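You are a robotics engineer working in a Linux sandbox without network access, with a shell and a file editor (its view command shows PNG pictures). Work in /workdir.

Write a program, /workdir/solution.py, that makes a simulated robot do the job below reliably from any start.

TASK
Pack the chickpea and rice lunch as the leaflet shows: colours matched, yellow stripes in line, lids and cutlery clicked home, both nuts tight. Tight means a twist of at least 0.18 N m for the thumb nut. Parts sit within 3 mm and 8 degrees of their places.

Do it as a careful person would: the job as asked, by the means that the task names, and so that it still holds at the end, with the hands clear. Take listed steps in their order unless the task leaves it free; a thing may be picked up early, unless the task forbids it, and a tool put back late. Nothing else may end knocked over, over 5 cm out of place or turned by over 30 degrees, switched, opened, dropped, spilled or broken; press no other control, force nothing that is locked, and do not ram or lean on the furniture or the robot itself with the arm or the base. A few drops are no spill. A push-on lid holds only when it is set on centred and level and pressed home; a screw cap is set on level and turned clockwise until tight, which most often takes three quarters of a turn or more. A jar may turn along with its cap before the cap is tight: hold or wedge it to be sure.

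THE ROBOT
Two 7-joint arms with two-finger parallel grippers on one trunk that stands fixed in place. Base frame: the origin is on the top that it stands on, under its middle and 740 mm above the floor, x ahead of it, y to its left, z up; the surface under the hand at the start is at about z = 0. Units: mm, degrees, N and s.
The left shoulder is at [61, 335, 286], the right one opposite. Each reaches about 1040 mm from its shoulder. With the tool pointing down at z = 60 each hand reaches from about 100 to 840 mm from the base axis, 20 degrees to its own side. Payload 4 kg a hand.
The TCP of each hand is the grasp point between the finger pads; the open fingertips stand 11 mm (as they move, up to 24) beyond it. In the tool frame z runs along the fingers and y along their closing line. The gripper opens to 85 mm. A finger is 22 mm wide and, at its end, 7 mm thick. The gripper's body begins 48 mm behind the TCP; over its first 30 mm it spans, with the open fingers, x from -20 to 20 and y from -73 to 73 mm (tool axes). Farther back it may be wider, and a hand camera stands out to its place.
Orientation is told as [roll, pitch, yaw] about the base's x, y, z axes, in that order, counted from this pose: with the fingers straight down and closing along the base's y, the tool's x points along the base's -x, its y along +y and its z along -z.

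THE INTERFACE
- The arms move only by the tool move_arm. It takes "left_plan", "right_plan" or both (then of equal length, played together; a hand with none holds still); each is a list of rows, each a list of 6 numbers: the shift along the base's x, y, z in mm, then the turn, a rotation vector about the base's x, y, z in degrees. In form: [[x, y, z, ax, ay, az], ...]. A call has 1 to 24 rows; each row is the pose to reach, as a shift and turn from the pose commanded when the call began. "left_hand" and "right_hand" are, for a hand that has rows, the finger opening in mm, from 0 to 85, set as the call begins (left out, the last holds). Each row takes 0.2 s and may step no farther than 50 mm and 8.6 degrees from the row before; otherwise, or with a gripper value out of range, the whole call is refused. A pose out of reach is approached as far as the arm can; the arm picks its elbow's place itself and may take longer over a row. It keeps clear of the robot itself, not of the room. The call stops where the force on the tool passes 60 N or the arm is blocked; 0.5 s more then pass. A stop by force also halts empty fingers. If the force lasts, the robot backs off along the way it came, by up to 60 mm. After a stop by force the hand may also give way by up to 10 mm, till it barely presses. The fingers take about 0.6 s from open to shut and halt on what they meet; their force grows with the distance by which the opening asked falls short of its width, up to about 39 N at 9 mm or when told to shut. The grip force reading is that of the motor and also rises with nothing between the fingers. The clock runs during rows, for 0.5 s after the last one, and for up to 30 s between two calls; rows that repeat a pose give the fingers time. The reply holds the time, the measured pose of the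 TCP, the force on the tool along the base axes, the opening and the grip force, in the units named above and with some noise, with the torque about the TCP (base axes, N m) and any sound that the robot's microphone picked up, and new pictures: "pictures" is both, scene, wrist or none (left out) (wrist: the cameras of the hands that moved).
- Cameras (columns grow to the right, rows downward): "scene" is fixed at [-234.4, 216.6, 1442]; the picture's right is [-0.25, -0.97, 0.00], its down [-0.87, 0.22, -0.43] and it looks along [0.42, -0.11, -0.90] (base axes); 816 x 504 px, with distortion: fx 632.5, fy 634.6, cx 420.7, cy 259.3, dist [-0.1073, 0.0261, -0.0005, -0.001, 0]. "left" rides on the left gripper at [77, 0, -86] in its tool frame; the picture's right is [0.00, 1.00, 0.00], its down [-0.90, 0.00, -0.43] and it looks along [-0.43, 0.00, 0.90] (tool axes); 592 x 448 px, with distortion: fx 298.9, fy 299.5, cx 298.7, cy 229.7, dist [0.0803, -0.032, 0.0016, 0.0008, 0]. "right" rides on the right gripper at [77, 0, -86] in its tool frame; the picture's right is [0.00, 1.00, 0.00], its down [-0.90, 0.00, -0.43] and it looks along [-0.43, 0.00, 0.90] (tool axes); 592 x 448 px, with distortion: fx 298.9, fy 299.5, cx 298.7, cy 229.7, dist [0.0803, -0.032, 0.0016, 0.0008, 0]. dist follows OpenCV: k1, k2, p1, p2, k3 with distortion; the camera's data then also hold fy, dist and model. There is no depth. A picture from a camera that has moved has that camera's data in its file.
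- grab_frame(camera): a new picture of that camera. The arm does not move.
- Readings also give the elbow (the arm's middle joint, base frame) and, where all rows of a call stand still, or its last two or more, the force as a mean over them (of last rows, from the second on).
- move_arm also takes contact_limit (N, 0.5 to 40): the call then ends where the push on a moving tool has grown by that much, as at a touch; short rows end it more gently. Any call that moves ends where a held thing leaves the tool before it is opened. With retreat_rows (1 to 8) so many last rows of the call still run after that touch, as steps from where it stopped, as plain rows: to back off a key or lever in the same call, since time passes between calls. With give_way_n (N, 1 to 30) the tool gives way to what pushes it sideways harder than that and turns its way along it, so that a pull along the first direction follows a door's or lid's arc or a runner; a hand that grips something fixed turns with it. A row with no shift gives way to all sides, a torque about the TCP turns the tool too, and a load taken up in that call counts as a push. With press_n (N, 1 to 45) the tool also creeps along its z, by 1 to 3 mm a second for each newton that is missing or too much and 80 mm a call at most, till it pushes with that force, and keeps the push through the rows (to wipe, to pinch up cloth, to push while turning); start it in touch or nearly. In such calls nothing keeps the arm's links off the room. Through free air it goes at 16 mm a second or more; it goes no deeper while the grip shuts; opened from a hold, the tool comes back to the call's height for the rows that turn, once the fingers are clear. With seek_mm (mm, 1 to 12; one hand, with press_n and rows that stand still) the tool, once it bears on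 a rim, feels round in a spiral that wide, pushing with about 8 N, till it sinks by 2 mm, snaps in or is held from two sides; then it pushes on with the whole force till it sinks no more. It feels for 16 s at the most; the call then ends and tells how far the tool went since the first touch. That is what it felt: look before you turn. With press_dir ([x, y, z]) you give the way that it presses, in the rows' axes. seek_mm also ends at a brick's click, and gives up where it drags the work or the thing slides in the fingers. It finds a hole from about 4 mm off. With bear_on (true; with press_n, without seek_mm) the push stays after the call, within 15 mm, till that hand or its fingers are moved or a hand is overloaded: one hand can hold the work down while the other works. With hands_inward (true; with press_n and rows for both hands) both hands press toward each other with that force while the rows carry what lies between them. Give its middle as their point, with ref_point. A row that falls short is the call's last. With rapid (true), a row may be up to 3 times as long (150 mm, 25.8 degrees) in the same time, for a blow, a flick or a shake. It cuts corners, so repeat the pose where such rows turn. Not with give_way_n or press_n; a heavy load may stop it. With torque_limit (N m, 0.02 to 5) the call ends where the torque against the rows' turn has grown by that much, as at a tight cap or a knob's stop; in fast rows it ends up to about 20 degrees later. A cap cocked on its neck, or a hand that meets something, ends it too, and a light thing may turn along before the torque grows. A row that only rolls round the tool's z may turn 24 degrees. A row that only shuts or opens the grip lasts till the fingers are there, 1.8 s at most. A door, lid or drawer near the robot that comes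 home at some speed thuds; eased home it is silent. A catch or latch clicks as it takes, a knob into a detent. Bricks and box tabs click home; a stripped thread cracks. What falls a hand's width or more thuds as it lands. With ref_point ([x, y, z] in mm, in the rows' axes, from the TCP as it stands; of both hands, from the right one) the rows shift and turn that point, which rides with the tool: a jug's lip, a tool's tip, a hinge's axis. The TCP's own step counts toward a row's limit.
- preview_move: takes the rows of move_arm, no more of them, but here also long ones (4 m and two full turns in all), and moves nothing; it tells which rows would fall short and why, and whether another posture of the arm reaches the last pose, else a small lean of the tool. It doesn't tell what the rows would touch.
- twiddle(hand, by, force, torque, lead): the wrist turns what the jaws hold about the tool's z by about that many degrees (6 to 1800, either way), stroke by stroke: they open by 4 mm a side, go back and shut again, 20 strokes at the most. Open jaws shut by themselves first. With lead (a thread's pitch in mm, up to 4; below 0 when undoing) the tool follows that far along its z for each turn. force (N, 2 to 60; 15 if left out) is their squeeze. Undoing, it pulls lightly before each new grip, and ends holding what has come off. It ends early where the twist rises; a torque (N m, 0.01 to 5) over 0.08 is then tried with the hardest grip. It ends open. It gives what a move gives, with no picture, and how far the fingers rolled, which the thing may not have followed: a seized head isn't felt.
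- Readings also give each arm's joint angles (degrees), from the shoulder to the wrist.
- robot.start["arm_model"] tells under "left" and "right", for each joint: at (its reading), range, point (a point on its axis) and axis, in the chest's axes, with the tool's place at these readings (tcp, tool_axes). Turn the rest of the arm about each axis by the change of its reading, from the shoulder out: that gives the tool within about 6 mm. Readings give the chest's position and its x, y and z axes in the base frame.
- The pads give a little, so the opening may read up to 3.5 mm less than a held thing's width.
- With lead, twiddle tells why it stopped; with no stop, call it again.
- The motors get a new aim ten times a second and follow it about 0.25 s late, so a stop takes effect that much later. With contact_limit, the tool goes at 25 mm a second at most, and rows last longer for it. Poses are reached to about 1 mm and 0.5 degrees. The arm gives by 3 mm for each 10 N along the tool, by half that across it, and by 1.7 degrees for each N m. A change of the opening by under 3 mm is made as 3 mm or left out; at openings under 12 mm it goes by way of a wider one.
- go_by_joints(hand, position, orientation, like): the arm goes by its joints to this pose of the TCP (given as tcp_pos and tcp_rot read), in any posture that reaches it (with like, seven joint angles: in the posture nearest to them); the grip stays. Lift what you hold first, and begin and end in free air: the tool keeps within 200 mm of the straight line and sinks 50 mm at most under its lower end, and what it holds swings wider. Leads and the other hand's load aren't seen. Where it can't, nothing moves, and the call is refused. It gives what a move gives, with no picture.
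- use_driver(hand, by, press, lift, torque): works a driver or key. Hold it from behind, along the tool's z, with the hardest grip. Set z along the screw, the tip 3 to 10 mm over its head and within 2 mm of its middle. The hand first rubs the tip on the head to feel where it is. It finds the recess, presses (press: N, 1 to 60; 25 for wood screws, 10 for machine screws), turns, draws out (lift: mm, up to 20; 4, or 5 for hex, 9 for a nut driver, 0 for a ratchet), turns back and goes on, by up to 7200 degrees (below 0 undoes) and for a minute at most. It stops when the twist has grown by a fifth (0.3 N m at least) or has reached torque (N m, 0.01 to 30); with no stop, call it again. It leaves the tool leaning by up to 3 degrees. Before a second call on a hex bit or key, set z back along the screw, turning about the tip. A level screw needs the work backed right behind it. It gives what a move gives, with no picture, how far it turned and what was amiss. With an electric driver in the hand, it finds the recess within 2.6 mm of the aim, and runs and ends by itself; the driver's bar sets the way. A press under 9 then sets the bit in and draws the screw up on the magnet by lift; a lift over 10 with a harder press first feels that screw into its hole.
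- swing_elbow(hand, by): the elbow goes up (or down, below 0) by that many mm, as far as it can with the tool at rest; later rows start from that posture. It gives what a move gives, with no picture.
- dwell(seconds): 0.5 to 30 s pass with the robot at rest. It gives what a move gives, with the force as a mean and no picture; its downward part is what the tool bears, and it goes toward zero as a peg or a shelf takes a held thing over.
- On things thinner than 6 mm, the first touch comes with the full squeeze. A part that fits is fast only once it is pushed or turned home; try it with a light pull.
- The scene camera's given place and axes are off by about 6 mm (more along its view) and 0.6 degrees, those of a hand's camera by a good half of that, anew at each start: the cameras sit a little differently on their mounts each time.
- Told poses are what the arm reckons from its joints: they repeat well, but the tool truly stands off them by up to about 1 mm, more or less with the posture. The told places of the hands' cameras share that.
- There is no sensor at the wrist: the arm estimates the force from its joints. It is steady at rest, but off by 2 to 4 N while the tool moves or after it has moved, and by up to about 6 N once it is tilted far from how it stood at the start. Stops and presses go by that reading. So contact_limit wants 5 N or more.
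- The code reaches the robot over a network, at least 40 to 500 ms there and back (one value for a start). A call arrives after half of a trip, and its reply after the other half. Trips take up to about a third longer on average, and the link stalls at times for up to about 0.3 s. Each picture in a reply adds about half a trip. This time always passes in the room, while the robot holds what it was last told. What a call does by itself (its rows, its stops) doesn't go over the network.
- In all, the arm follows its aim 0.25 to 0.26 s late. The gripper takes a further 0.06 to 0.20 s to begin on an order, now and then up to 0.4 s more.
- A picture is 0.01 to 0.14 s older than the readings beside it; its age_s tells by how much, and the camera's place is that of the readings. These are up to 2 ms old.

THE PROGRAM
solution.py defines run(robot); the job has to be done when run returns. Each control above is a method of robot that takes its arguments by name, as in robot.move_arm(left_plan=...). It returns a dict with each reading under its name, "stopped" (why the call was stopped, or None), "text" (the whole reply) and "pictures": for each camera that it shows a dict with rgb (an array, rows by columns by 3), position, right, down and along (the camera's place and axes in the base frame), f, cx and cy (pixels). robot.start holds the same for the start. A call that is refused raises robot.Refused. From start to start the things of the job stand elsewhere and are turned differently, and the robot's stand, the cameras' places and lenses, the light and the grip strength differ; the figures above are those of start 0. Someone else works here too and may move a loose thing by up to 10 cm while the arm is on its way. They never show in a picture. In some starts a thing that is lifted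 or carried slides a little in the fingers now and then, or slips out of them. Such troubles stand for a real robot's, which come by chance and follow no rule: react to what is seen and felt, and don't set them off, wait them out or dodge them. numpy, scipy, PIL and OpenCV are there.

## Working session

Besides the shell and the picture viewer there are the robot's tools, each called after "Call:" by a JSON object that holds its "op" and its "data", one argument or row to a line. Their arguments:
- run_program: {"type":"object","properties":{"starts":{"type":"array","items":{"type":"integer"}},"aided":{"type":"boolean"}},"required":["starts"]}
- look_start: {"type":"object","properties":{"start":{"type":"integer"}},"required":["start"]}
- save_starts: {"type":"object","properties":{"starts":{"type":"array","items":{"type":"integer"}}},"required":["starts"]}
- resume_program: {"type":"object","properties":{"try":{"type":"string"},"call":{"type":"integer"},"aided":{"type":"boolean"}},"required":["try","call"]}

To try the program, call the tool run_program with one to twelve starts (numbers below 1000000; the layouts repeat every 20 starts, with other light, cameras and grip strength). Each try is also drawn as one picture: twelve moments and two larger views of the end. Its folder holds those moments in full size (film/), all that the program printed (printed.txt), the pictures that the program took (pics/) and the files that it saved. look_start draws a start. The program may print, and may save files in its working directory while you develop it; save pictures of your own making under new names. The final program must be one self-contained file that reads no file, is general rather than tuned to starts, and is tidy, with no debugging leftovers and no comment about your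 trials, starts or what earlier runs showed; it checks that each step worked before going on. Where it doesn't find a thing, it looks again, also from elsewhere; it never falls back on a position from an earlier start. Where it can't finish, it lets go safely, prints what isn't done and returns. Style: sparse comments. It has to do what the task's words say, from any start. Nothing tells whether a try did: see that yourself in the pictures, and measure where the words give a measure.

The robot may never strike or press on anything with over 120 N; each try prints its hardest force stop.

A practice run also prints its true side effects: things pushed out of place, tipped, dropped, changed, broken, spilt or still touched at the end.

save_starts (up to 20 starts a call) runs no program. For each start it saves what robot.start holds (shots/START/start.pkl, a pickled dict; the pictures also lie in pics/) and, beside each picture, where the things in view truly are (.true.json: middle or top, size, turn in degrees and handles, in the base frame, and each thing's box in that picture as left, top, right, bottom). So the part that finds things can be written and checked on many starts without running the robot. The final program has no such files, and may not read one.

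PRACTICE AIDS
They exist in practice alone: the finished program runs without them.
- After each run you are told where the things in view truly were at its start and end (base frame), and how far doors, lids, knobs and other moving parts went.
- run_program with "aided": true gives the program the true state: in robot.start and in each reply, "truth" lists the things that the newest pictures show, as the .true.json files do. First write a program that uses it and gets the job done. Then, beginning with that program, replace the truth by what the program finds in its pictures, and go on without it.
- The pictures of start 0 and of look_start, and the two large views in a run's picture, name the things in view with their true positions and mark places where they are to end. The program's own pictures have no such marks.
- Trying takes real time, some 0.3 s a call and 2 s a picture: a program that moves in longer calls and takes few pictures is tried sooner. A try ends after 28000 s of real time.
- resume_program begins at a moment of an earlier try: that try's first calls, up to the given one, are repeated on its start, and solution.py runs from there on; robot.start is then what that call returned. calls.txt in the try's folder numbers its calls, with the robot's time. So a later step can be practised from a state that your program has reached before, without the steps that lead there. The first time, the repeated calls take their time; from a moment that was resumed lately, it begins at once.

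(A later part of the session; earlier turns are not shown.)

```bash
cd /workdir && cat src/head.py src/geo.py src/parts.py src/arm.py src/plan.py
```

```text
"""Packs the chickpea and rice lunch box in the order of its leaflet."""
import copy
from collections import namedtuple
from contextlib import contextmanager, suppress
from functools import lru_cache
from itertools import product

import cv2
import numpy as np
from numpy.linalg import inv
from scipy.spatial.transform import Rotation
# ---------------------------------------------------------------- geometry

def shift(x=0.0, y=0.0, z=0.0):
    T = np.eye(4)
    T[:3, 3] = x, y, z
    return T


def twist(move=(0, 0, 0), degrees=(0, 0, 0)):
    T = shift(*move)
    T[:3, :3] = cv2.Rodrigues(np.radians(np.asarray(degrees, float)))[0]
    return T


def turn(x=0.0, y=0.0, z=0.0):
    return twist(degrees=(x, y, z))


def apply(T, points):
    return np.asarray(points, float) @ T[:3, :3].T + T[:3, 3]


def rotvec(T):
    return Rotation.from_matrix(T[:3, :3]).as_rotvec(degrees=True)


def wrap(degrees, period=360.0):
    return (degrees + period / 2) % period - period / 2


def yaw_of(T):
    """Heading of a frame, read from its y axis."""
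    return np.degrees(np.arctan2(-T[0, 1], T[1, 1]))


def tilt_of(T):
    return np.degrees(np.arccos(np.clip(T[2, 2], -1, 1)))


def distance(A, B):
    return np.linalg.norm(A[:3, 3] - B[:3, 3])


def angle(A, B):
    return np.linalg.norm(rotvec(A @ inv(B)))


def levelled(T, z=None):
    return shift(T[0, 3], T[1, 3], T[2, 3] if z is None else z) @ turn(z=yaw_of(T))


def rounded(length, width, radius):
    corners = []
    for k, (sx, sy) in enumerate(((1, 1), (-1, 1), (-1, -1), (1, -1))):
        a = np.radians(np.linspace(90 * k, 90 * k + 90, 13))
        corners.append(np.c_[sx * (length / 2 - radius) + radius * np.cos(a),
                             sy * (width / 2 - radius) + radius * np.sin(a)])
    return np.vstack(corners)


def oval(length, width=None):
    a = np.radians(np.arange(0, 360, 6))
    return np.c_[length / 2 * np.cos(a), (width or length) / 2 * np.sin(a)]


FACETS = np.c_[np.cos(np.radians(np.arange(0, 360, 15))), np.sin(np.radians(np.arange(0, 360, 15)))]


class Solid:
    """A convex outline drawn out along z; with a wall it is an open cup. Without a colour it shows no edges."""

    def __init__(self, outline, low, high, colour=None, at=None, wall=0.0, floor=0.0, hole=False):
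        self.outline = np.asarray(outline, float)
        self.low, self.high, self.colour = low, high, colour
        self.wall, self.floor, self.hole = wall, floor, hole
        self.at = np.eye(4) if at is None else at
        self.reach = (self.outline @ FACETS.T).max(0)
        self.middle = apply(self.at, np.r_[self.outline.mean(0), (low + high) / 2])
        self.radius = np.hypot(np.linalg.norm(self.outline - self.outline.mean(0), axis=1).max(), (high - low) / 2)
        sides = np.roll(self.outline, -1, 0) - self.outline
        length = np.linalg.norm(sides, axis=1)
        ends = np.cumsum(length)
        count = int(np.clip(ends[-1] / 3, 12, 120))
        along = (np.arange(count) + 0.5) * ends[-1] / count
        k = np.searchsorted(ends, along)
        self.tangents = sides[k] / length[k, None]
        self.points = self.outline[k] + self.tangents * (along - ends[k] + length[k])[:, None]
        self.normals = np.c_[self.tangents[:, 1], -self.tangents[:, 0]]

    def clearance(self, pose, points):
        """Distance of the points from the solid, negative inside."""
        p = apply(inv(pose @ self.at), points)
        side = (p[:, :2] @ FACETS.T - self.reach).max(1)
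        rise = np.maximum(p[:, 2] - self.high, self.low - p[:, 2])
        outer = np.hypot(np.maximum(side, 0), np.maximum(rise, 0)) + np.minimum(np.maximum(side, rise), 0)
        if self.wall:
            outer = np.maximum(outer, np.minimum(-side - self.wall, p[:, 2] - self.low - self.floor))
        return outer

    def hides(self, pose, points, eye, grow=0.0):
        """Which of the points the solid hides from the eye."""
        back = inv(pose @ self.at)
        p = apply(back, points)
        d = apply(back, eye) - p
        rate = d[:, :2] @ FACETS.T
        rate[np.abs(rate) < 1e-9] = 1e-9
        room = self.reach - p[:, :2] @ FACETS.T
        dz = np.where(np.abs(d[:, 2]) < 1e-9, 1e-9, d[:, 2])
        t0, t1 = (self.low - grow - p[:, 2]) / dz, (self.high + grow - p[:, 2]) / dz
        first = np.maximum(np.minimum(t0, t1), 0.6 / np.linalg.norm(d, axis=1))
        last = np.minimum(np.maximum(t0, t1), 1)

        def span(offset):
            t = (room + offset) / rate
            return (np.maximum(first, np.where(rate < 0, t, -1).max(1)),
                    np.minimum(last, np.where(rate > 0, t, 2).min(1)))

        a, b = span(grow)
        if not self.wall:
            return b > a
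        c, e = span(-self.wall - grow)
        sunk = np.minimum(p[:, 2] + a * dz, p[:, 2] + b * dz) < self.low + self.floor - 0.5
        return (b > a) & ((c > a + 1e-6) | (e < b - 1e-6) | sunk)

    def skin(self, step=8.0):
        rim = self.points[::max(1, int(step / 3))]
        levels = np.linspace(self.low, self.high, int(np.ceil((self.high - self.low) / step)) + 1)
        return apply(self.at, np.vstack([np.c_[rim, np.full(len(rim), z)] for z in levels]))

    def edges(self, eye):
        """Edge points that face the eye, with their tangents, outward directions and kinds."""
        eye = apply(inv(self.at), eye)
        sight = eye[:2] - self.points
        lean = (sight * self.normals).sum(1) / np.hypot(np.linalg.norm(sight, axis=1), eye[2] - self.high)
        pixel = np.linalg.norm(eye) / 300
        depth = lean * (self.high - self.low) / pixel
        found = []

        def add(keep, z, kind, inset=0.0, sign=1):
            zero = np.zeros(keep.sum())
            found.append((np.c_[(self.points - inset * self.normals)[keep], zero + z],
                          np.c_[self.tangents[keep], zero], sign * np.c_[self.normals[keep], zero], zero + kind))

        if self.hole:
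            add(np.ones(len(lean), bool), self.high, CREASE, sign=-1)
        else:
            add(lean <= 0, self.high, OUTLINE)
            add(lean > 0, self.low, FOOT)
            if not self.wall or self.wall > 2 * pixel:
                add(depth > 3, self.high, CREASE)
            if self.wall > 2 * pixel:
                add(lean < -0.05, self.high, CREASE, self.wall, -1)
            if self.wall:
                add((lean > 0) & (depth + self.wall / pixel > 1.5), self.high, LIP, self.wall, -1)
            ray = self.outline - eye[:2]
            aim = ray.mean(0)
            if self.high - self.low > 8 and np.linalg.norm(aim) > 1 and (eye[:2] @ FACETS.T > self.reach + 2).any():
                bearing = np.arctan2(aim[0] * ray[:, 1] - aim[1] * ray[:, 0], ray @ aim)
                z = np.arange(self.low + 2.5, self.high - 2, 3.0)
                for k, sign in ((bearing.argmax(), 1), (bearing.argmin(), -1)):
                    out = sign * np.array([-ray[k, 1], ray[k, 0], 0]) / np.linalg.norm(ray[k])
                    found.append((np.c_[np.tile(self.outline[k], (len(z), 1)), z], np.tile([0, 0, 1.0], (len(z), 1)),
                                  np.tile(out, (len(z), 1)), np.full(len(z), OUTLINE)))
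        points, tangents, outward, kinds = (np.concatenate(f) for f in zip(*found))
        R = self.at[:3, :3]
        return apply(self.at, points), tangents @ R.T, outward @ R.T, kinds.astype(int)


OUTLINE, FOOT, CREASE, LIP = range(4)


def block(x0, x1, y0, y1, z0, z1, colour=None, radius=0.3):
    return Solid(rounded(x1 - x0, y1 - y0, radius), z0, z1, colour, shift((x0 + x1) / 2, (y0 + y1) / 2))


def fingertip(gap):
    """How far the fingertips stand beyond the TCP."""
    return np.sqrt(57.5 ** 2 - (gap / 2 - 5.7) ** 2) - 33


@lru_cache(None)
def fingers(gap):
    """The solids of the hand that its camera can see, in the tool frame."""
    tip, half = fingertip(gap), gap / 2

    def side(profile, width):
        upright = np.array([[0, 0, 1, 0], [1, 0, 0, 0], [0, 1, 0, 0], [0, 0, 0, 1.0]])
        return [Solid(profile, -width / 2, width / 2, at=flip @ upright) for flip in (np.eye(4), turn(z=180))]

    return (side([(half, tip - 38), (half + 8, tip - 38), (half + 7, tip), (half, tip)], 22)
            + side([(half + 5, tip - 50), (half + 14, tip - 50), (half + 12, tip - 22), (half + 7, tip - 10),
                    (half + 5, tip - 10)], 16)
            + side([(half + 2, tip - 52), (half + 28, tip - 58), (half + 31, tip - 50), (half + 13, tip - 32),
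                    (half + 2, tip - 38)], 28)
            + side([(8, -84), (68, -92), (half + 31, tip - 52), (half + 2, tip - 42)], 28)
            + side([(7, -84), (20, -90), (half + 14, tip - 47), (half + 2, tip - 40)], 40)
            + [block(-22, 22, -40, 40, -90, -62)])


@lru_cache(None)
def gripper(gap):
    return fingers(gap) + [Solid(oval(78), -150, -76), Solid(oval(94), -330, -145), block(35, 106, -26, 26, -128, -66),
                           block(-58, -30, -15, 15, -128, -85), block(30, 70, -46, 46, -172, -145)]
# ---------------------------------------------------------------- the parts (origin: middle of the underside)

MAT = 6.0
ROD, ROD_TOP = 106.0, 128.0
DEEP, SHALLOW, FLOOR, PLATE, EAR = 62.0, 44.0, 4.0, 5.0, 8.0
FRAMES = {'white': -42.0, 'red': 42.0}
RINGS = {'orange': (45.0, 26.0), 'blue': (-45.0, 26.0), 'yellow': (45.0, -26.0), 'green': (-45.0, -26.0)}
CLIPS = {'black': 36.0, 'white': -36.0}
CUTLERY = ('fork', 'spoon')
CONTENTS = {'red tub': ('red', 'orange'), 'white tub': ('grain',), 'orange pot': ('orange', 'red'),
            'blue pot': ('blue', 'cream'), 'yellow pot': ('yellow', 'cream')}


def shapes(kind, colour):
    body = rounded(186, 116, 7)
    ends = [shift(-ROD), shift(ROD)]

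    def ears(height):
        return [Solid(oval(size), 0, height, 'teal', at, hole=size < 10) for size in (21.4, 7.7) for at in ends]

    if kind == 'rods':
        return [Solid(oval(5.4), 114, ROD_TOP - 0.3, 'steel', at) for at in ends]
    if kind == 'deep':
        return ([Solid(body, 0, DEEP, 'teal', wall=2.4, floor=FLOOR)]
                + [Solid(rounded(61, 106, 1), FLOOR, 10, c, shift(x), wall=3.4) for c, x in FRAMES.items()]
                + [Solid(rounded(25, 24.5, 6), 0, 10, 'teal', at) for at in ends]
                + [Solid(oval(5.4), 10, 114, None, at) for at in ends] + shapes('rods', 'steel'))
    if kind == 'shallow':
        return ([Solid(body, 0, SHALLOW, 'teal', wall=2.4, floor=FLOOR)] + ears(9.5)
                + [Solid(oval(45.4), FLOOR, 10, c, shift(*at), wall=2.8) for c, at in RINGS.items()])
    if kind == 'cover':
        return ([Solid(body, 0, PLATE - 0.3, 'teal')] + ears(EAR)
                + [block(-44.4, 44.4, -6, 6, 26, 35, 'teal', 2), block(-43, -33, -6, 6, 5, 26), block(33, 43, -6, 6, 5, 26)]
                + [block(-12, 12, -58.4, -49, 5.2, 5.6, 'yellow')]
                + [block(x - 5, x + 5, y + dy - 1.3, y + dy + 1.3, PLATE, 13.5, c)
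                   for c, y in CLIPS.items() for x in (-55, 8) for dy in (-9, 9)])
    if kind == 'tub':
        return [Solid(rounded(52, 98, 4), 0, 46, colour, wall=1.4, floor=38)]
    if kind == 'lid':
        return [Solid(rounded(57.3, 103.3, 1), 0, 12, colour)]
    if kind == 'pot':
        return [Solid(oval(38), 0, 30, colour, wall=1.2, floor=25)]
    if kind == 'cap':
        return [Solid(oval(42.6), 0, 12, colour)]
    if kind == 'nut':
        at = np.eye(4)
        return [Solid(oval(size), 4.5, 15.7, colour, at, hole=size < 10) for size in (26.5, 6.7)] + [Solid(oval(14), 0, 4.5)]
    if kind == 'spoon':
        return [block(-65, 23, -7, 7, 3, 10, colour, 2), block(-64, 23, -6, 6, 0, 2.5),
                Solid(oval(44.5, 31), 9.5, 11, colour, shift(43.5))]
    return [block(-65, 22, -6.7, 6.7, 1.5, 10, colour, 2),
            Solid([(20, -6), (34, -11.5), (65, -11.5), (65, 11.5), (34, 11.5), (20, 6)], 2, 5, colour)]


class Part:
    def __init__(self, kind, colour):
        self.kind, self.colour = kind, colour
        self.name = kind if colour == 'teal' or kind in ('nut', *CUTLERY) else f'{colour} {kind}'
        self.solids = shapes(kind, colour)
        self.height = self.solids[0].high
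        self.period = {'tub': 180, 'lid': 180, 'pot': 0, 'cap': 0, 'nut': 0}.get(kind, 360)
        self.looks = CONTENTS.get(self.name, (colour,))
        self.skin = np.vstack([s.skin() for s in self.solids if not s.hole and s.high - s.low > 1])
        self.radius = np.linalg.norm(self.skin[:, :2], axis=1).max()
        self.pose = self.last = None

    def lose(self, pose):
        self.pose, self.last = None, pose


class Assembly:
    """Parts that stand together, in the frame of the first."""

    def __init__(self, parts):
        self.colour, self.looks, self.height = parts[0].colour, parts[0].looks, parts[0].height
        self.solids = []
        for part in parts:
            frames = {id(s.at): inv(parts[0].pose) @ part.pose @ s.at for s in part.solids}
            for solid in part.solids:
                self.solids.append(copy.copy(solid))
                self.solids[-1].at = frames[id(solid.at)]
                self.solids[-1].middle = apply(inv(parts[0].pose) @ part.pose, solid.middle)


def kit():
    return ([Part(kind, 'teal') for kind in ('deep', 'shallow', 'cover')]
            + [Part(kind, colour) for kind in ('lid', 'tub') for colour in FRAMES]
            + [Part(kind, colour) for kind in ('cap', 'pot') for colour in RINGS]
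            + [Part('spoon', 'white'), Part('fork', 'black'), Part('nut', 'black'), Part('nut', 'black')])
# ---------------------------------------------------------------- the arms

DOWN = np.diag([-1.0, 1, -1, 1])
WRIST, NEAR, FAR, APART, TRUNK = 310.0, 260.0, 712.0, 178.0, 75.0


class Trouble(Exception):
    """A step did not go as planned."""


class Blocked(Trouble):
    """An arm met something on its way."""


def tool(x, y, z, yaw, pitch=0.0):
    return shift(x, y, z) @ turn(z=yaw) @ turn(y=pitch) @ DOWN


def raised(pose, by):
    return shift(z=by) @ pose


def between(A, B, share):
    step = twist(degrees=share * rotvec(B @ inv(A))) @ A
    step[:3, 3] = A[:3, 3] + share * (B[:3, 3] - A[:3, 3])
    return step


def paced(poses, step=42.0, swing=7.5):
    """Rows along a path that start and end softly."""
    cost = np.cumsum([0] + [max(distance(A, B) / step, angle(A, B) / swing, 1e-6) for A, B in zip(poses, poses[1:])])
    count = int(np.ceil(1.4 * cost[-1]))
    time = np.arange(1, count + 1) / count
    places = np.interp(cost[-1] * (time - 0.4 * np.sin(2 * np.pi * time) / (2 * np.pi)), cost, np.arange(len(poses)))
    starts = np.minimum(places.astype(int), len(poses) - 2)
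    return [between(poses[k], poses[k + 1], p - k) for k, p in zip(starts, places)]


class Hand:
    """One arm: the pose last commanded, its camera's mount and what it holds."""

    def __init__(self, robot, side):
        self.robot, self.side = robot, side
        self.sign = 1 if side == 'left' else -1
        self.shoulder = np.array([61, 335 * self.sign, 286.0])
        parks = [tool(x, y * self.sign, 380, 180 + 60 * self.sign) for x, y in ((90, 790), (420, 640))]
< truncated lines 350-381 >
...] = *(self.shoulder[:2] + radius * out - back[:2]), z
        while radius > 400 and self.berth(pose) < APART:
            radius, pose[:2, 3] = radius - 4, pose[:2, 3] - 4 * out
        return pose

    def berth(self, pose):
        """The wrist's distance from the other upper arm when that is parked."""
        upper = np.array([0.16, -0.34 * self.sign, 0.93])
        out = apply(pose, (0, 0, -WRIST)) - self.shoulder * (1, -1, 1)
        return np.linalg.norm(out - max(out @ upper, 0) * upper)

    def wound(self):
        """The hand's roll, counted on past a full turn."""
        rough = 180 - self.sign * self.read('joint angles')[6]
        return rough + wrap(self.polar(self.aim)[3] - rough)

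    def strain(self, pose):
        """How awkward a pose is for the arm; infinite out of its reach."""
        wrist = apply(pose, (0, 0, -WRIST))
        span, berth = np.linalg.norm(wrist - self.shoulder), self.berth(pose)
        roll = abs(self.polar(pose)[3] - 180)
        if not NEAR <= span <= FAR or roll > 160 or berth < APART or wrist[0] < TRUNK:
            return np.inf
        return (2 * ramp(span, 370, NEAR) ** 2 + ramp(span, 660, FAR) + 2 * ramp(roll, 120, 160) ** 2
                + 2 * ramp(berth, APART + 40, APART) + 2 * ramp(wrist[0], TRUNK + 50, TRUNK))

    def ease(self, pose):
        """The strain of reaching straight down to the place of this pose."""
        x, y, z = pose[:3, 3]
        return self.strain(tool(x, y, z + 20, self.polar(tool(x, y, z, 0))[1] + 180))

    def route(self, goal, clear, front=180.0):
        """Round the shoulder to the goal, no higher than it takes for each pose to be clear.

        The hand changes its reach, roll and lean at bearings within front of straight ahead."""
        a, b = self.polar(self.aim), self.polar(goal)
        stops = [a, *(np.r_[p[0], np.clip(p[1], -front, front), p[2:]] for p in (a, b)), b]
        counts = np.ceil(np.max(np.abs(np.diff(stops, axis=0)) / (20, 2.5, np.inf, 8, 4, 4, 4), 1) + (0, 1e-6, 0))
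        line = np.vstack([a] + [np.linspace(p, q, int(n) + 1)[1:] for p, q, n in zip(stops, stops[1:], counts)])
        count = len(line) - 1
        for polar in line:
            polar[2] = min(a[2], b[2])
            while polar[2] < 370 and not clear(self.from_polar(polar)):
                polar[2] += 12
        z = np.maximum(line[:, 2], np.r_[a[2], np.zeros(count - 1), b[2]])
        steps = np.abs(np.arange(count + 1)[:, None] - np.arange(count + 1))
        z = (z - 25 * np.maximum(steps - 1, 0)).max(1)
        line[:, 2] = np.minimum(np.maximum.accumulate(z), np.maximum.accumulate(z[::-1])[::-1])
        if count == 1 and all(clear(pose) for pose in (self.aim, goal)):
            return [self.aim, goal]
        return [self.aim, *(self.from_polar(polar) for polar in line), goal]

    def reaches(self, path):
        picks = np.unique(np.linspace(1, len(path) - 1, 24).round().astype(int))
        return 'short' not in self.robot.preview_move(**{f'{self.side}_plan': self.rows([path[k] for k in picks])})['text']

    def way(self, goal, clear):
        """A route that the arm can follow."""
        for front in (180, 55):
            path = self.route(goal, clear, front)
            if self.reaches(path):
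                return path
        raise Trouble(f'the {self.side} arm cannot get there')

    def raise_elbow(self):
        """Swings the elbow back up if it has strayed to a side."""
        line = apply(self.pose, (0, 0, -WRIST)) - self.shoulder
        line /= np.linalg.norm(line)
        out = self.read('elbow') - self.shoulder
        out -= (out @ line) * line
        sag = np.linalg.norm(out) * np.hypot(*line[:2]) - out[2]
        if sag > 0.12 * np.linalg.norm(out):
            self.take(self.robot.swing_elbow(hand=self.side, by=float(max(sag, 10))))

    def rows(self, poses):
        rows, last = [], np.zeros(3)
        for pose in poses:
            spin = rotvec(pose @ inv(self.aim))
            last = min((spin, spin * (1 - 360 / (np.linalg.norm(spin) + 1e-9)) if spin.any() else spin),
                       key=lambda s: np.linalg.norm(s - last))
            rows.append([float(v) for v in np.r_[pose[:3, 3] - self.aim[:3, 3], last]])
        return rows

    def play(self, poses, opening=None, look=False, **options):
        """Runs through the poses; tells why the arm stopped early, if it did."""
        if opening is not None:
            options[f'{self.side}_hand'] = float(np.clip(opening, 0, 85))
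        self.heard = False
        for k in range(0, len(poses), 24):
            if look and k + 24 >= len(poses):
                options['pictures'] = 'wrist'
            line = [self.aim] + poses[k:k + 24]
            self.take(self.robot.move_arm(**{f'{self.side}_plan': self.rows(line[1:])}, **options))
            self.aim = line[-1]
            self.heard |= 'snap' in self.reply['text'] or 'click' in self.reply['text']
            gone = 'left the tool' in (self.reply['stopped'] or '')
            if self.load and (gone or self.read('finger_gap') < GRIPS[self.load.kind][0] / 2):
                part, self.load, self.aim = self.load, None, self.pose
                part.lose(self.pose @ self.hold)
                raise Trouble(f'the {part.name} slipped out of the fingers')
            if self.reply['stopped']:
                line = [between(A, B, share) for A, B in zip(line, line[1:]) for share in np.linspace(0, 1, 21)]
                self.aim = min(line, key=lambda p: distance(p, self.pose))
                return self.reply['stopped']
        return None

    def follow(self, path, opening=None, look=False, step=42.0):
        """Moves through free air."""
        poses = paced(path, step)
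        stopped = self.play(poses + poses[-1:] * (2 * look), opening, look)
        if stopped or distance(self.pose, self.aim) > 7 or angle(self.pose, self.aim) > 3:
            note('blocked', stopped, self.aim, self.pose, distance(self.pose, self.aim), angle(self.pose, self.aim), self.read('joint angles'), self.read('force'))
            self.aim = self.pose
            raise Blocked(f'the {self.side} arm did not get through')
        if look:
            self.aim = between(self.aim, self.pose, 0.5 if distance(self.aim, self.pose) < 1.5 else 0.9)
            return self.view()

    def go(self, goal, opening=None, look=False, step=42.0):
        return self.follow([self.aim, goal], opening, look, step)

    def feel(self, goal, limit, step=2.0):
        """Goes straight towards the goal until the push grows by the limit; tells whether it did."""
        count = int(np.ceil(distance(self.aim, goal) / step + 0.01))
        return bool(self.play([between(self.aim, goal, (k + 1) / count) for k in range(count)], contact_limit=limit))

    def roll(self, degrees, step=22.0, **options):
        """Rolls the hand about its own axis, clockwise as seen from above."""
        count = int(abs(degrees) / step) + 1
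        stopped = self.play([self.aim @ turn(z=degrees * (k + 1) / count) for k in range(count)], **options)
        if stopped:
            self.aim = self.pose
        return stopped

    def slid(self, change, sunk):
        """The hold after the load has shifted and turned between the pads."""
        pads = shift(z=fingertip(GRIPS[self.load.kind][0]) - 8)
        return shift(z=sunk) @ pads @ twist(change[:3], change[3:]) @ inv(pads) @ self.hold

    def fit_load(self, view, spread, stages, sunk=0):
        """The hold that suits the view best, and its support."""
        camera = inv(view.pose) @ view.tool
        change, support, _ = align(lambda x: [Sighting(view, self.load, view.tool @ self.slid(x, sunk))],
                                   lambda x: [camera @ self.slid(x, sunk)], spread, stages)
        return self.slid(change, sunk), support

    def view(self):
        self.seen = View(self.reply['pictures'][self.side], self.pose[:3, 3], self.read('finger_gap'), self.mount, self.mat)
        self.mat[2] = self.seen.mat[2]
        return self.seen

    def unwind(self):
        """Takes up the posture with the elbow high and every joint far from its limits."""
        if self.aim[2, 3] < 360:
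            polar = self.polar(self.aim)
            polar[2] = 370
            self.play(paced([self.aim, self.from_polar(polar)]))
        pose = tool(330, 335 * self.sign + 70, 350, 90 * self.sign)
        self.take(self.robot.go_by_joints(hand=self.side, position=[float(v) for v in pose[:3, 3]],
                                          orientation=[0, 0, 90 * self.sign],
                                          like=[-14, 0, 0, 100, 0, 80, 90 + 14 * self.sign]))
        self.aim = pose
# ---------------------------------------------------------------- grips and free room

# kind: width between the pads, height of the fingertips, spots (x, y), headings of the hand
GRIPS = {'tub': (52.0, 27.0, [(0, y) for y in (0, 10, -10, 21, -21)], (90, -90)),
         'lid': (57.3, 2.0, [(0, y) for y in (0, 10, -10, 21, -21)], (90, -90)),
         'shallow': (2.8, 20.0, [(x, y) for x in (0, 20, -20) for y in (56.8, -56.8)], (0, 180)),
         'cover': (12.2, 20.0, [(0, 0)], (0, 180)),
         'pot': (38.0, 12.0, [(0, 0)], range(0, 360, 15)),
         'cap': (43.6, 2.0, [(0, 0)], range(0, 360, 15)),
         'nut': (26.9, 3.0, [(0, 0)], range(0, 360, 15)),
         'fork': (14.2, 1.8, [(-23, 0)], (0, 180)),
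         'spoon': (14.2, 1.8, [(-23, 0)], (0, 180))}
MARGIN, LEEWAY = 18.0, 110.0


def grips(part):
    """Poses of the tool in the part's frame, each with its cost. A leaning hand takes low parts with its lower corner."""
    width, height, spots, headings = GRIPS[part.kind]
    for pitch in (0, 10, -10, 20, -20, 30, -30, 40, -40):
        lean = pitch * (height < 10)
        lift, back = 5 * np.sin(np.radians(abs(lean))), shift(6 * np.sign(lean), 0, -fingertip(width))
        for x, y in spots:
            off = np.hypot(x - spots[0][0], abs(y) - abs(spots[0][1]))
            for yaw in headings:
                yield abs(pitch) / 10 + off / 20, tool(x, y, height + lift, yaw, pitch) @ back


def skews(part):
    """Turns, in a leaning part's frame, that bring the hand nearer to upright than the part is."""
    _, height, spots, _ = GRIPS[part.kind]
    pivot, axis = shift(*spots[0], height + 4), np.cross((0, 0, 1), part.pose[2, :3])
    turns = {min(tilt_of(part.pose), most) for most in (12, 25)}
    return [pivot @ twist(degrees=by * axis / np.linalg.norm(axis)) @ inv(pivot) for by in turns if by > 5]


@lru_cache(None)
def hand_skin(gap):
    return np.vstack([solid.skin(12) for solid in gripper(gap)])


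class Seat:
    """A place on a packed part. The entry is the height over it at which a load first meets the guide."""

    def __init__(self, host, at, entry, guide=None):
        self.host, self.at, self.entry, self.guide = host, at, entry, guide or host

    @property
    def pose(self):
        return self.host.pose @ self.at


class Scene:
    """Where everything is thought to be."""

    def __init__(self):
        self.parts = kit()
        self.deep, self.shallow, self.cover = self.parts[:3]
        self.rods = Part('rods', 'steel')
        self.ground = None
        self.fixtures = [(Solid(oval(104), 0, 345), shift(60, y)) for y in (-332, 332)]
        self.packed = [self.deep]
        self.box_moved = False

    def seats(self, part):
        """The places that the leaflet allows for the part."""
        kind, colour = part.kind, part.colour
        if kind == 'tub':
            bases = [(self.deep, shift(FRAMES[colour], 0, FLOOR), 6)]
        elif kind == 'pot':
            bases = [(self.shallow, shift(*RINGS[colour], FLOOR), 6)]
        elif kind in ('lid', 'cap'):
            bases = [(p, shift(z=p.height - 8), 8) for p in self.parts if p.colour == colour and p.kind in ('tub', 'pot')]
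        elif kind in CUTLERY:
            bases = [(self.cover, shift(0, CLIPS[colour], PLATE), 8.5)]
        else:
            z = {'shallow': DEEP, 'cover': DEEP + SHALLOW, 'nut': DEEP + SHALLOW + EAR}[kind]
            spots = [shift(x, 0, z) for x in ((-ROD, ROD) if kind == 'nut' else (0,))]
            bases = [(self.deep, at, ROD_TOP - z, self.rods) for at in spots
                     if not any(p.kind == kind and distance(p.pose, self.deep.pose @ at) < 50 for p in self.packed)]
        turns = {0: range(0, 360, 15), 180: (0, 180), 360: (0,)}[part.period]
        return [Seat(host, at @ turn(z=yaw), *rest) for host, at, *rest in bases if host in self.packed for yaw in turns]

    def loose(self):
        return [p for p in self.parts if p not in self.packed]

    def standing(self, but=None):
        return [p for p in self.parts if p.pose is not None and p is not but]

    def obstacles(self, but=None, near=None, reach=200.0):
        return [(s, p.pose) for p in self.standing(but) if near is None or distance(p.pose, near) < reach + p.radius
                for s in p.solids if s.radius > 12]

    def room(self, pose, gap, but=None):
        """The hand's least distance from the things and the leaflet, and its body's from the mat."""
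        skin = hand_skin(round(gap))
        least = min(50.0, apply(pose, skin[skin[:, 2] < -10])[:, 2].min() - MAT)
        points = [apply(p.pose, p.skin) for p in self.standing(but) if distance(p.pose, pose) < 260 + p.radius]
        if points:
            points = apply(inv(pose), np.vstack(points))
            for solid in gripper(round(gap)):
                near = points[np.linalg.norm(points - solid.middle, axis=1) < solid.radius + least]
                least = min(least, solid.clearance(np.eye(4), near).min(initial=least))
        for solid, at in self.fixtures:
            least = min(least, solid.clearance(at, apply(pose, skin)).min())
        return least

    def headroom(self, pose, gap):
        """The hand's height over the mat or the table."""
        points = apply(pose, hand_skin(round(gap)))
        return (points[:, 2] - self.ground.level(points)).min()

    def passes(self, hand, pose, wary=False):
        """Whether the hand and its load keep above the things and off the leaflet; if wary, above a moved box too."""
        if self.ground is None:
            return pose[2, 3] > 320
        points = apply(pose, hand_skin(round(GRIPS[hand.load.kind][0] if hand.load else 85))[::3])
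        if hand.load:
            points = np.vstack([points, apply(pose @ hand.hold, hand.load.skin[::3])])
        if points[:, 2].min() < 62:
            return False
        for part in self.standing(hand.load):
            low = points[points[:, 2] < part.pose[2, 3] + part.skin[:, 2].max() + MARGIN]
            local = apply(inv(part.pose), low)[:, :2]
            margin = MARGIN + LEEWAY * (part in self.packed and (wary or self.box_moved))
            if (np.abs(local) < np.abs(part.skin[:, :2]).max(0) + margin).all(1).any():
                return False
        return all(s.clearance(at, points).min() > 10 for s, at in self.fixtures)
```

```bash
cd /workdir && sed -n 36,85p src/arm.py; cat src/look.py
```

```text
    return [between(poses[k], poses[k + 1], p - k) for k, p in zip(starts, places)]


class Hand:
    """One arm: the pose last commanded, its camera's mount and what it holds."""

    def __init__(self, robot, side):
        self.robot, self.side = robot, side
        self.sign = 1 if side == 'left' else -1
        self.shoulder = np.array([61, 335 * self.sign, 286.0])
        parks = [tool(x, y * self.sign, 380, 180 + 60 * self.sign) for x, y in ((90, 790), (420, 640))]
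        eye = robot.start['pictures']['scene']['position']
        self.park = parks[int(np.linalg.norm(raised(parks[0], 150)[:3, 3] - eye) < 330)]
        self.mount, self.mat = np.zeros(6), np.zeros(3)
        self.load = self.hold = self.seen = None
        self.heard = False
        self.take(robot.start, moved=True)

    def take(self, reply, moved=False):
        self.reply = reply
        self.pose = shift(*self.read('tcp_pos'))
        self.pose[:3, :3] = Rotation.from_euler('xyz', self.read('tcp_rot'), degrees=True).as_matrix() @ DOWN[:3, :3]
        if moved:
            self.aim = self.pose

    def read(self, name):
        return self.reply[f'{self.side}_{name}']

    def polar(self, pose):
        """The wrist's distance and bearing from the shoulder, the TCP's height, the hand's roll and its lean."""
        out = apply(pose, (0, 0, -WRIST)) - self.shoulder
        bearing, yaw = np.degrees(np.arctan2(out[1], out[0])), yaw_of(pose)
        return np.r_[np.hypot(*out[:2]), bearing, pose[2, 3], (yaw - bearing) % 360, rotvec(turn(z=-yaw) @ pose @ DOWN)]

    def from_polar(self, polar):
        """The pose with these figures, drawn into reach."""
        radius, bearing, z, roll = polar[:4]
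        pose = turn(z=bearing + roll) @ twist(degrees=polar[4:]) @ DOWN
        back = -WRIST * pose[:3, 2]
        rise = z + back[2] - self.shoulder[2]
        radius = np.clip(radius, np.sqrt(max(NEAR ** 2 - rise ** 2, 170 ** 2)), np.sqrt(FAR ** 2 - rise ** 2))
        out = np.array([np.cos(np.radians(bearing)), np.sin(np.radians(bearing))])
        pose[:3, 3] = *(self.shoulder[:2] + radius * out - back[:2]), z
        while radius > 400 and self.berth(pose) < APART:
            radius, pose[:2, 3] = radius - 4, pose[:2, 3] - 4 * out
        return pose

    def berth(self, pose):
        """The wrist's distance from the other upper arm when that is parked."""
        upper = np.array([0.16, -0.34 * self.sign, 0.93])
# ---------------------------------------------------------------- getting about and looking

SURVEY = {'left': [(330, 580), (540, 450), (300, 350), (300, 120), (540, 200)],
          'right': [(300, -260), (540, -180), (520, 50), (300, -40)]}
SEATED = (0.8, 0.8, 0.01, 0.01, 0.01, 0.7)


class Looker(Scene):
    """Keeps the scene true to the pictures. One hand works at a time; the other is parked."""

    def __init__(self, robot):
        super().__init__()
        self.robot = robot
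        self.hands = [Hand(robot, 'left'), Hand(robot, 'right')]
        self.busy = None
        self.surveys = 0

    def travel(self, hand, goal, opening=None, look=False):
        """Goes to the goal over everything that stands in the way."""
        if self.busy not in (None, hand):
            self.travel(self.busy, self.busy.park)
        self.busy = hand
        if abs(hand.read('joint angles')[4]) > 120 and not hand.load:
            hand.unwind()
        if abs(hand.wound() - 180) > 172:
            hand.roll(hand.wound() - np.clip(hand.wound(), 40, 320))
        hand.raise_elbow()
        wary = distance(hand.aim, goal) > (90 if hand.load else 150)
        return hand.follow(hand.way(goal, lambda pose: self.passes(hand, pose, wary)), opening, look)

    def viewpoint(self, hand, pose, up, back=0.0):
        """The nearest pose above the given one that is within reach and clear of things."""
        polar = hand.polar(raised(pose, up) @ shift(x=-back))
        polar[3] = np.clip(polar[3], 20, 340)
        changes = sorted(((out, rise) for out in (0, -30, 30, -60, 60, -90) for rise in range(0, 200, 12)),
                         key=lambda c: 2 * abs(c[0]) + c[1])
        for out, rise in changes:
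            pose = hand.from_polar(polar + (out, 0, rise, 0, 0, 0, 0))
            if hand.berth(pose) > APART + 16 and self.passes(hand, pose):
                return pose
        raise Trouble('there is no room to look from')

    def look_round(self, hand, pose, stations):
        """Views of a spot from several rolls of the hand and heights."""
        bearing = hand.polar(levelled(pose) @ DOWN)[1]
        return [self.travel(hand, self.viewpoint(hand, tool(*pose[:2, 3], 0, bearing + roll), height), 85, look=True)
                for roll, height in stations]

    def nearest(self, pose):
        """The hand that looks at the spot most easily."""
        return min(self.hands,
                   key=lambda h: abs(np.hypot(*(pose[:2, 3] - h.shoulder[:2])) - 440) + 120 * (h is not self.busy))

    def survey(self):
        """Views of the whole table, each time from other places."""
        dx, dy, swing = ((0, 0, 0), (-45, 60, 30), (30, -60, -30))[self.surveys % 3]
        self.surveys += 1
        stations = [(hand, hand.polar(tool(x + dx, y + dy, 330, (90 + swing) * hand.sign)))
                    for hand in self.hands for x, y in SURVEY[hand.side]]
        return [self.travel(hand, hand.from_polar(polar), 85, look=True) for hand, polar in stations]

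    def take_stock(self):
        for hand in self.hands[::-1]:
            hand.unwind()
            hand.follow(hand.route(hand.park, lambda pose: self.passes(hand, pose)), 85)
        views = self.survey()
        for hand in self.hands:
            hand.mat = balance([view for view in views if view.mount is hand.mount])
        self.ground = Ground(Chart(views))
        self.fixtures += self.ground.leaflet
        while any(p.pose is None for p in self.parts) and self.surveys < 3:
            views += self.survey()
            self.gather(Chart(views))
        for hand, part in ((self.hands[1], self.cover), (self.hands[0], self.deep)):
            if not any(self.calibrate(hand, part) for _ in range(3)):
                raise Trouble(f'the {hand.side} camera gave no clear views of the {part.name}')
        self.review(views, [p for p in self.standing() if p not in (self.deep, self.cover)])
        self.gather(Chart(views))

    def gather(self, chart):
        """Searches for the missing parts on the table, the big ones first."""
        for group in (self.parts[:3], self.parts[3:], self.parts):
            search(chart, [p for p in group if p.pose is None], self.standing(), self.ground.behind)

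    def review(self, views, parts):
        """Measures those of the parts that the views show, and forgets those that are gone."""
        for part in parts:
            obstacles = self.obstacles(part, part.pose)
            best = best_views(views, part, part.pose, obstacles)
            if shown(best[0], part, part.pose, obstacles) > 0.7:
                pose, support = fit(part, best, part.pose, FLAT if part.colour == 'teal' else FREE, (3, 1.5), obstacles)
                part.pose = pose
                if support < 0.3:
                    note('gone', part.name, pose, support)
                    part.lose(pose)

    def calibrate(self, hand, part):
        """Finds how the camera truly sits on the hand, from views of a part all round."""
        if part.pose is None:
            self.locate(part)
        views = self.look_round(hand, part.pose, ((320, 196), (230, 136), (140, 196), (50, 136)))
        guess, obstacles = levelled(part.pose, MAT), self.obstacles(part, part.pose)

        def pose(x):
            hand.mount[:] = x[6:]
            return guess @ twist(x[:3], x[3:6])

        x, support, _ = align(lambda x: [Sighting(v, part, pose(x), obstacles) for v in views],
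                              lambda x: [inv(inv(pose(x)) @ v.pose) for v in views],
                              (8, 8, 0.01, 0.02, 0.02, 3, 4, 4, 4, 0.5, 0.5, 0.5), (8, 5, 3, 1.5, 1, 1))
        part.pose = pose(x)
        note('mount', hand.side, x, support, part.pose)
        if support < 0.5:
            hand.mount[:] = 0
            part.lose(guess)
        return support >= 0.5

    def locate(self, part):
        """Looks for a part round the place where it was last, then in and on the box, then all over the table."""
        views = []
        if part.last is not None:
            views = self.look_round(self.nearest(part.last), part.last, ((110, 270), (250, 270)))
            self.pick_out(part, views)
        if part.pose is None:
            self.pick_out(part, views + self.survey())
        note('located', part.name, part.pose)
        if part.pose is None:
            raise Trouble(f'the {part.name} is nowhere to be seen')

    def pick_out(self, part, views):
        chart = Chart(views)
        self.review(views, [p for p in self.loose() if p.pose is not None])
        self.gather(chart)
        if part.pose is None and self.deep.pose is not None:
            tier = max((p for p in self.packed if p.colour == 'teal'), key=lambda p: p.pose[2, 3])
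            levels = {round(p.pose[2, 3] + (FLOOR if p.kind in ('deep', 'shallow') else p.height))
                      for p in self.packed if p.pose[2, 3] >= tier.pose[2, 3]}
            levels |= {round(self.seats(part)[0].pose[2, 3])}
            search(chart, [part], self.packed, ~chart.footprint(self.deep, self.deep.pose, 25), levels)

    def measure(self, part, views, obstacles):
        """The pose of a loose part. Away from the mat's edge it takes good evidence to think it leaning."""
        def best(guesses, spread):
            return max((fit(part, views, guess, spread, (6, 3, 1.5, 1), obstacles) for guess in guesses), key=lambda f: f[1])

        on_mat = self.ground.mat[self.ground.chart.footprint(part, part.pose, 8)].all()
        flat = best([levelled(part.pose, z) @ turn(z=yaw) for z in ((MAT,) if on_mat else (MAT, 0))
                     for yaw in ((0, 180) if part.kind in CUTLERY else (0,))], FLAT)
        rolled = [levelled(flat[0], MAT / 2) @ turn(x=roll) for roll in (-30, 30) if part.kind in CUTLERY and not on_mat]
        free = best([part.pose, flat[0], *rolled], FREE)
        note('measure', part.name, *free, *flat, on_mat)
        return flat if flat[1] > free[1] - (0.15 if on_mat else 0.02) else free

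    def move_box(self, pose):
        change = pose @ inv(self.deep.pose)
        for part in self.packed:
            part.pose = change @ part.pose

    def measure_box(self, views):
        """Fits everything that is packed so far as one body; tells whether it is still there."""
        near = [(p.solids[0], p.pose) for p in self.loose() if p.pose is not None and distance(p.pose, self.deep.pose) < 250]
        pose, support = fit(Assembly(self.packed), views, levelled(self.deep.pose, MAT), (3, 3, 0.01, 0.01, 0.01, 2),
                            (4, 2, 1), near)
        note('box', pose, inv(self.deep.pose) @ pose, support)
        if support > 0.3:
            self.move_box(pose)
        return support > 0.3

    def measure_seat(self, views, seat):
        """Fits just the shape that guides the load into its seat."""
        others = [(s, p.pose) for p in self.packed if p is not seat.guide for s in p.solids if s.colour != 'steel']
        pose, support = fit(seat.guide, views, seat.host.pose, SEATED, (2, 1, 1), others)
        note('guide', seat.guide.name, inv(seat.host.pose) @ pose, support)
        if support > 0.4:
            seat.host.pose = pose

    def find_box(self):
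        """Looks for the box after it has been moved, from other sides if need be."""
        hand, box, views = self.nearest(self.deep.pose), Assembly(self.packed), []
        stack = copy.copy(self.deep)
        stack.height = sum(part.height for part in self.packed if part.colour == 'teal')
        stack.looks = {'black'}.union(*((part.colour, *part.looks) for part in self.packed))
        for rolls in ((110, 250), (180, 40, 320)):
            views += self.look_round(hand, self.deep.pose, [(roll, 330) for roll in rolls])
            guesses = [guess @ turn(z=180 * (guess[:3, 0] @ self.deep.pose[:3, 0] < 0))
                       for _, guess in Chart(views).candidates(stack, np.zeros_like(self.ground.behind))]
            pose, support = max((fit(box, views, guess, FLAT, (10, 6, 3, 1.5)) for guess in [self.deep.pose] + guesses),
                                key=lambda result: result[1])
            note('find box', pose, support)
            if support > 0.4:
                self.move_box(levelled(pose, MAT))
                self.box_moved = False
                return
        raise Trouble('the box is nowhere to be seen')
```

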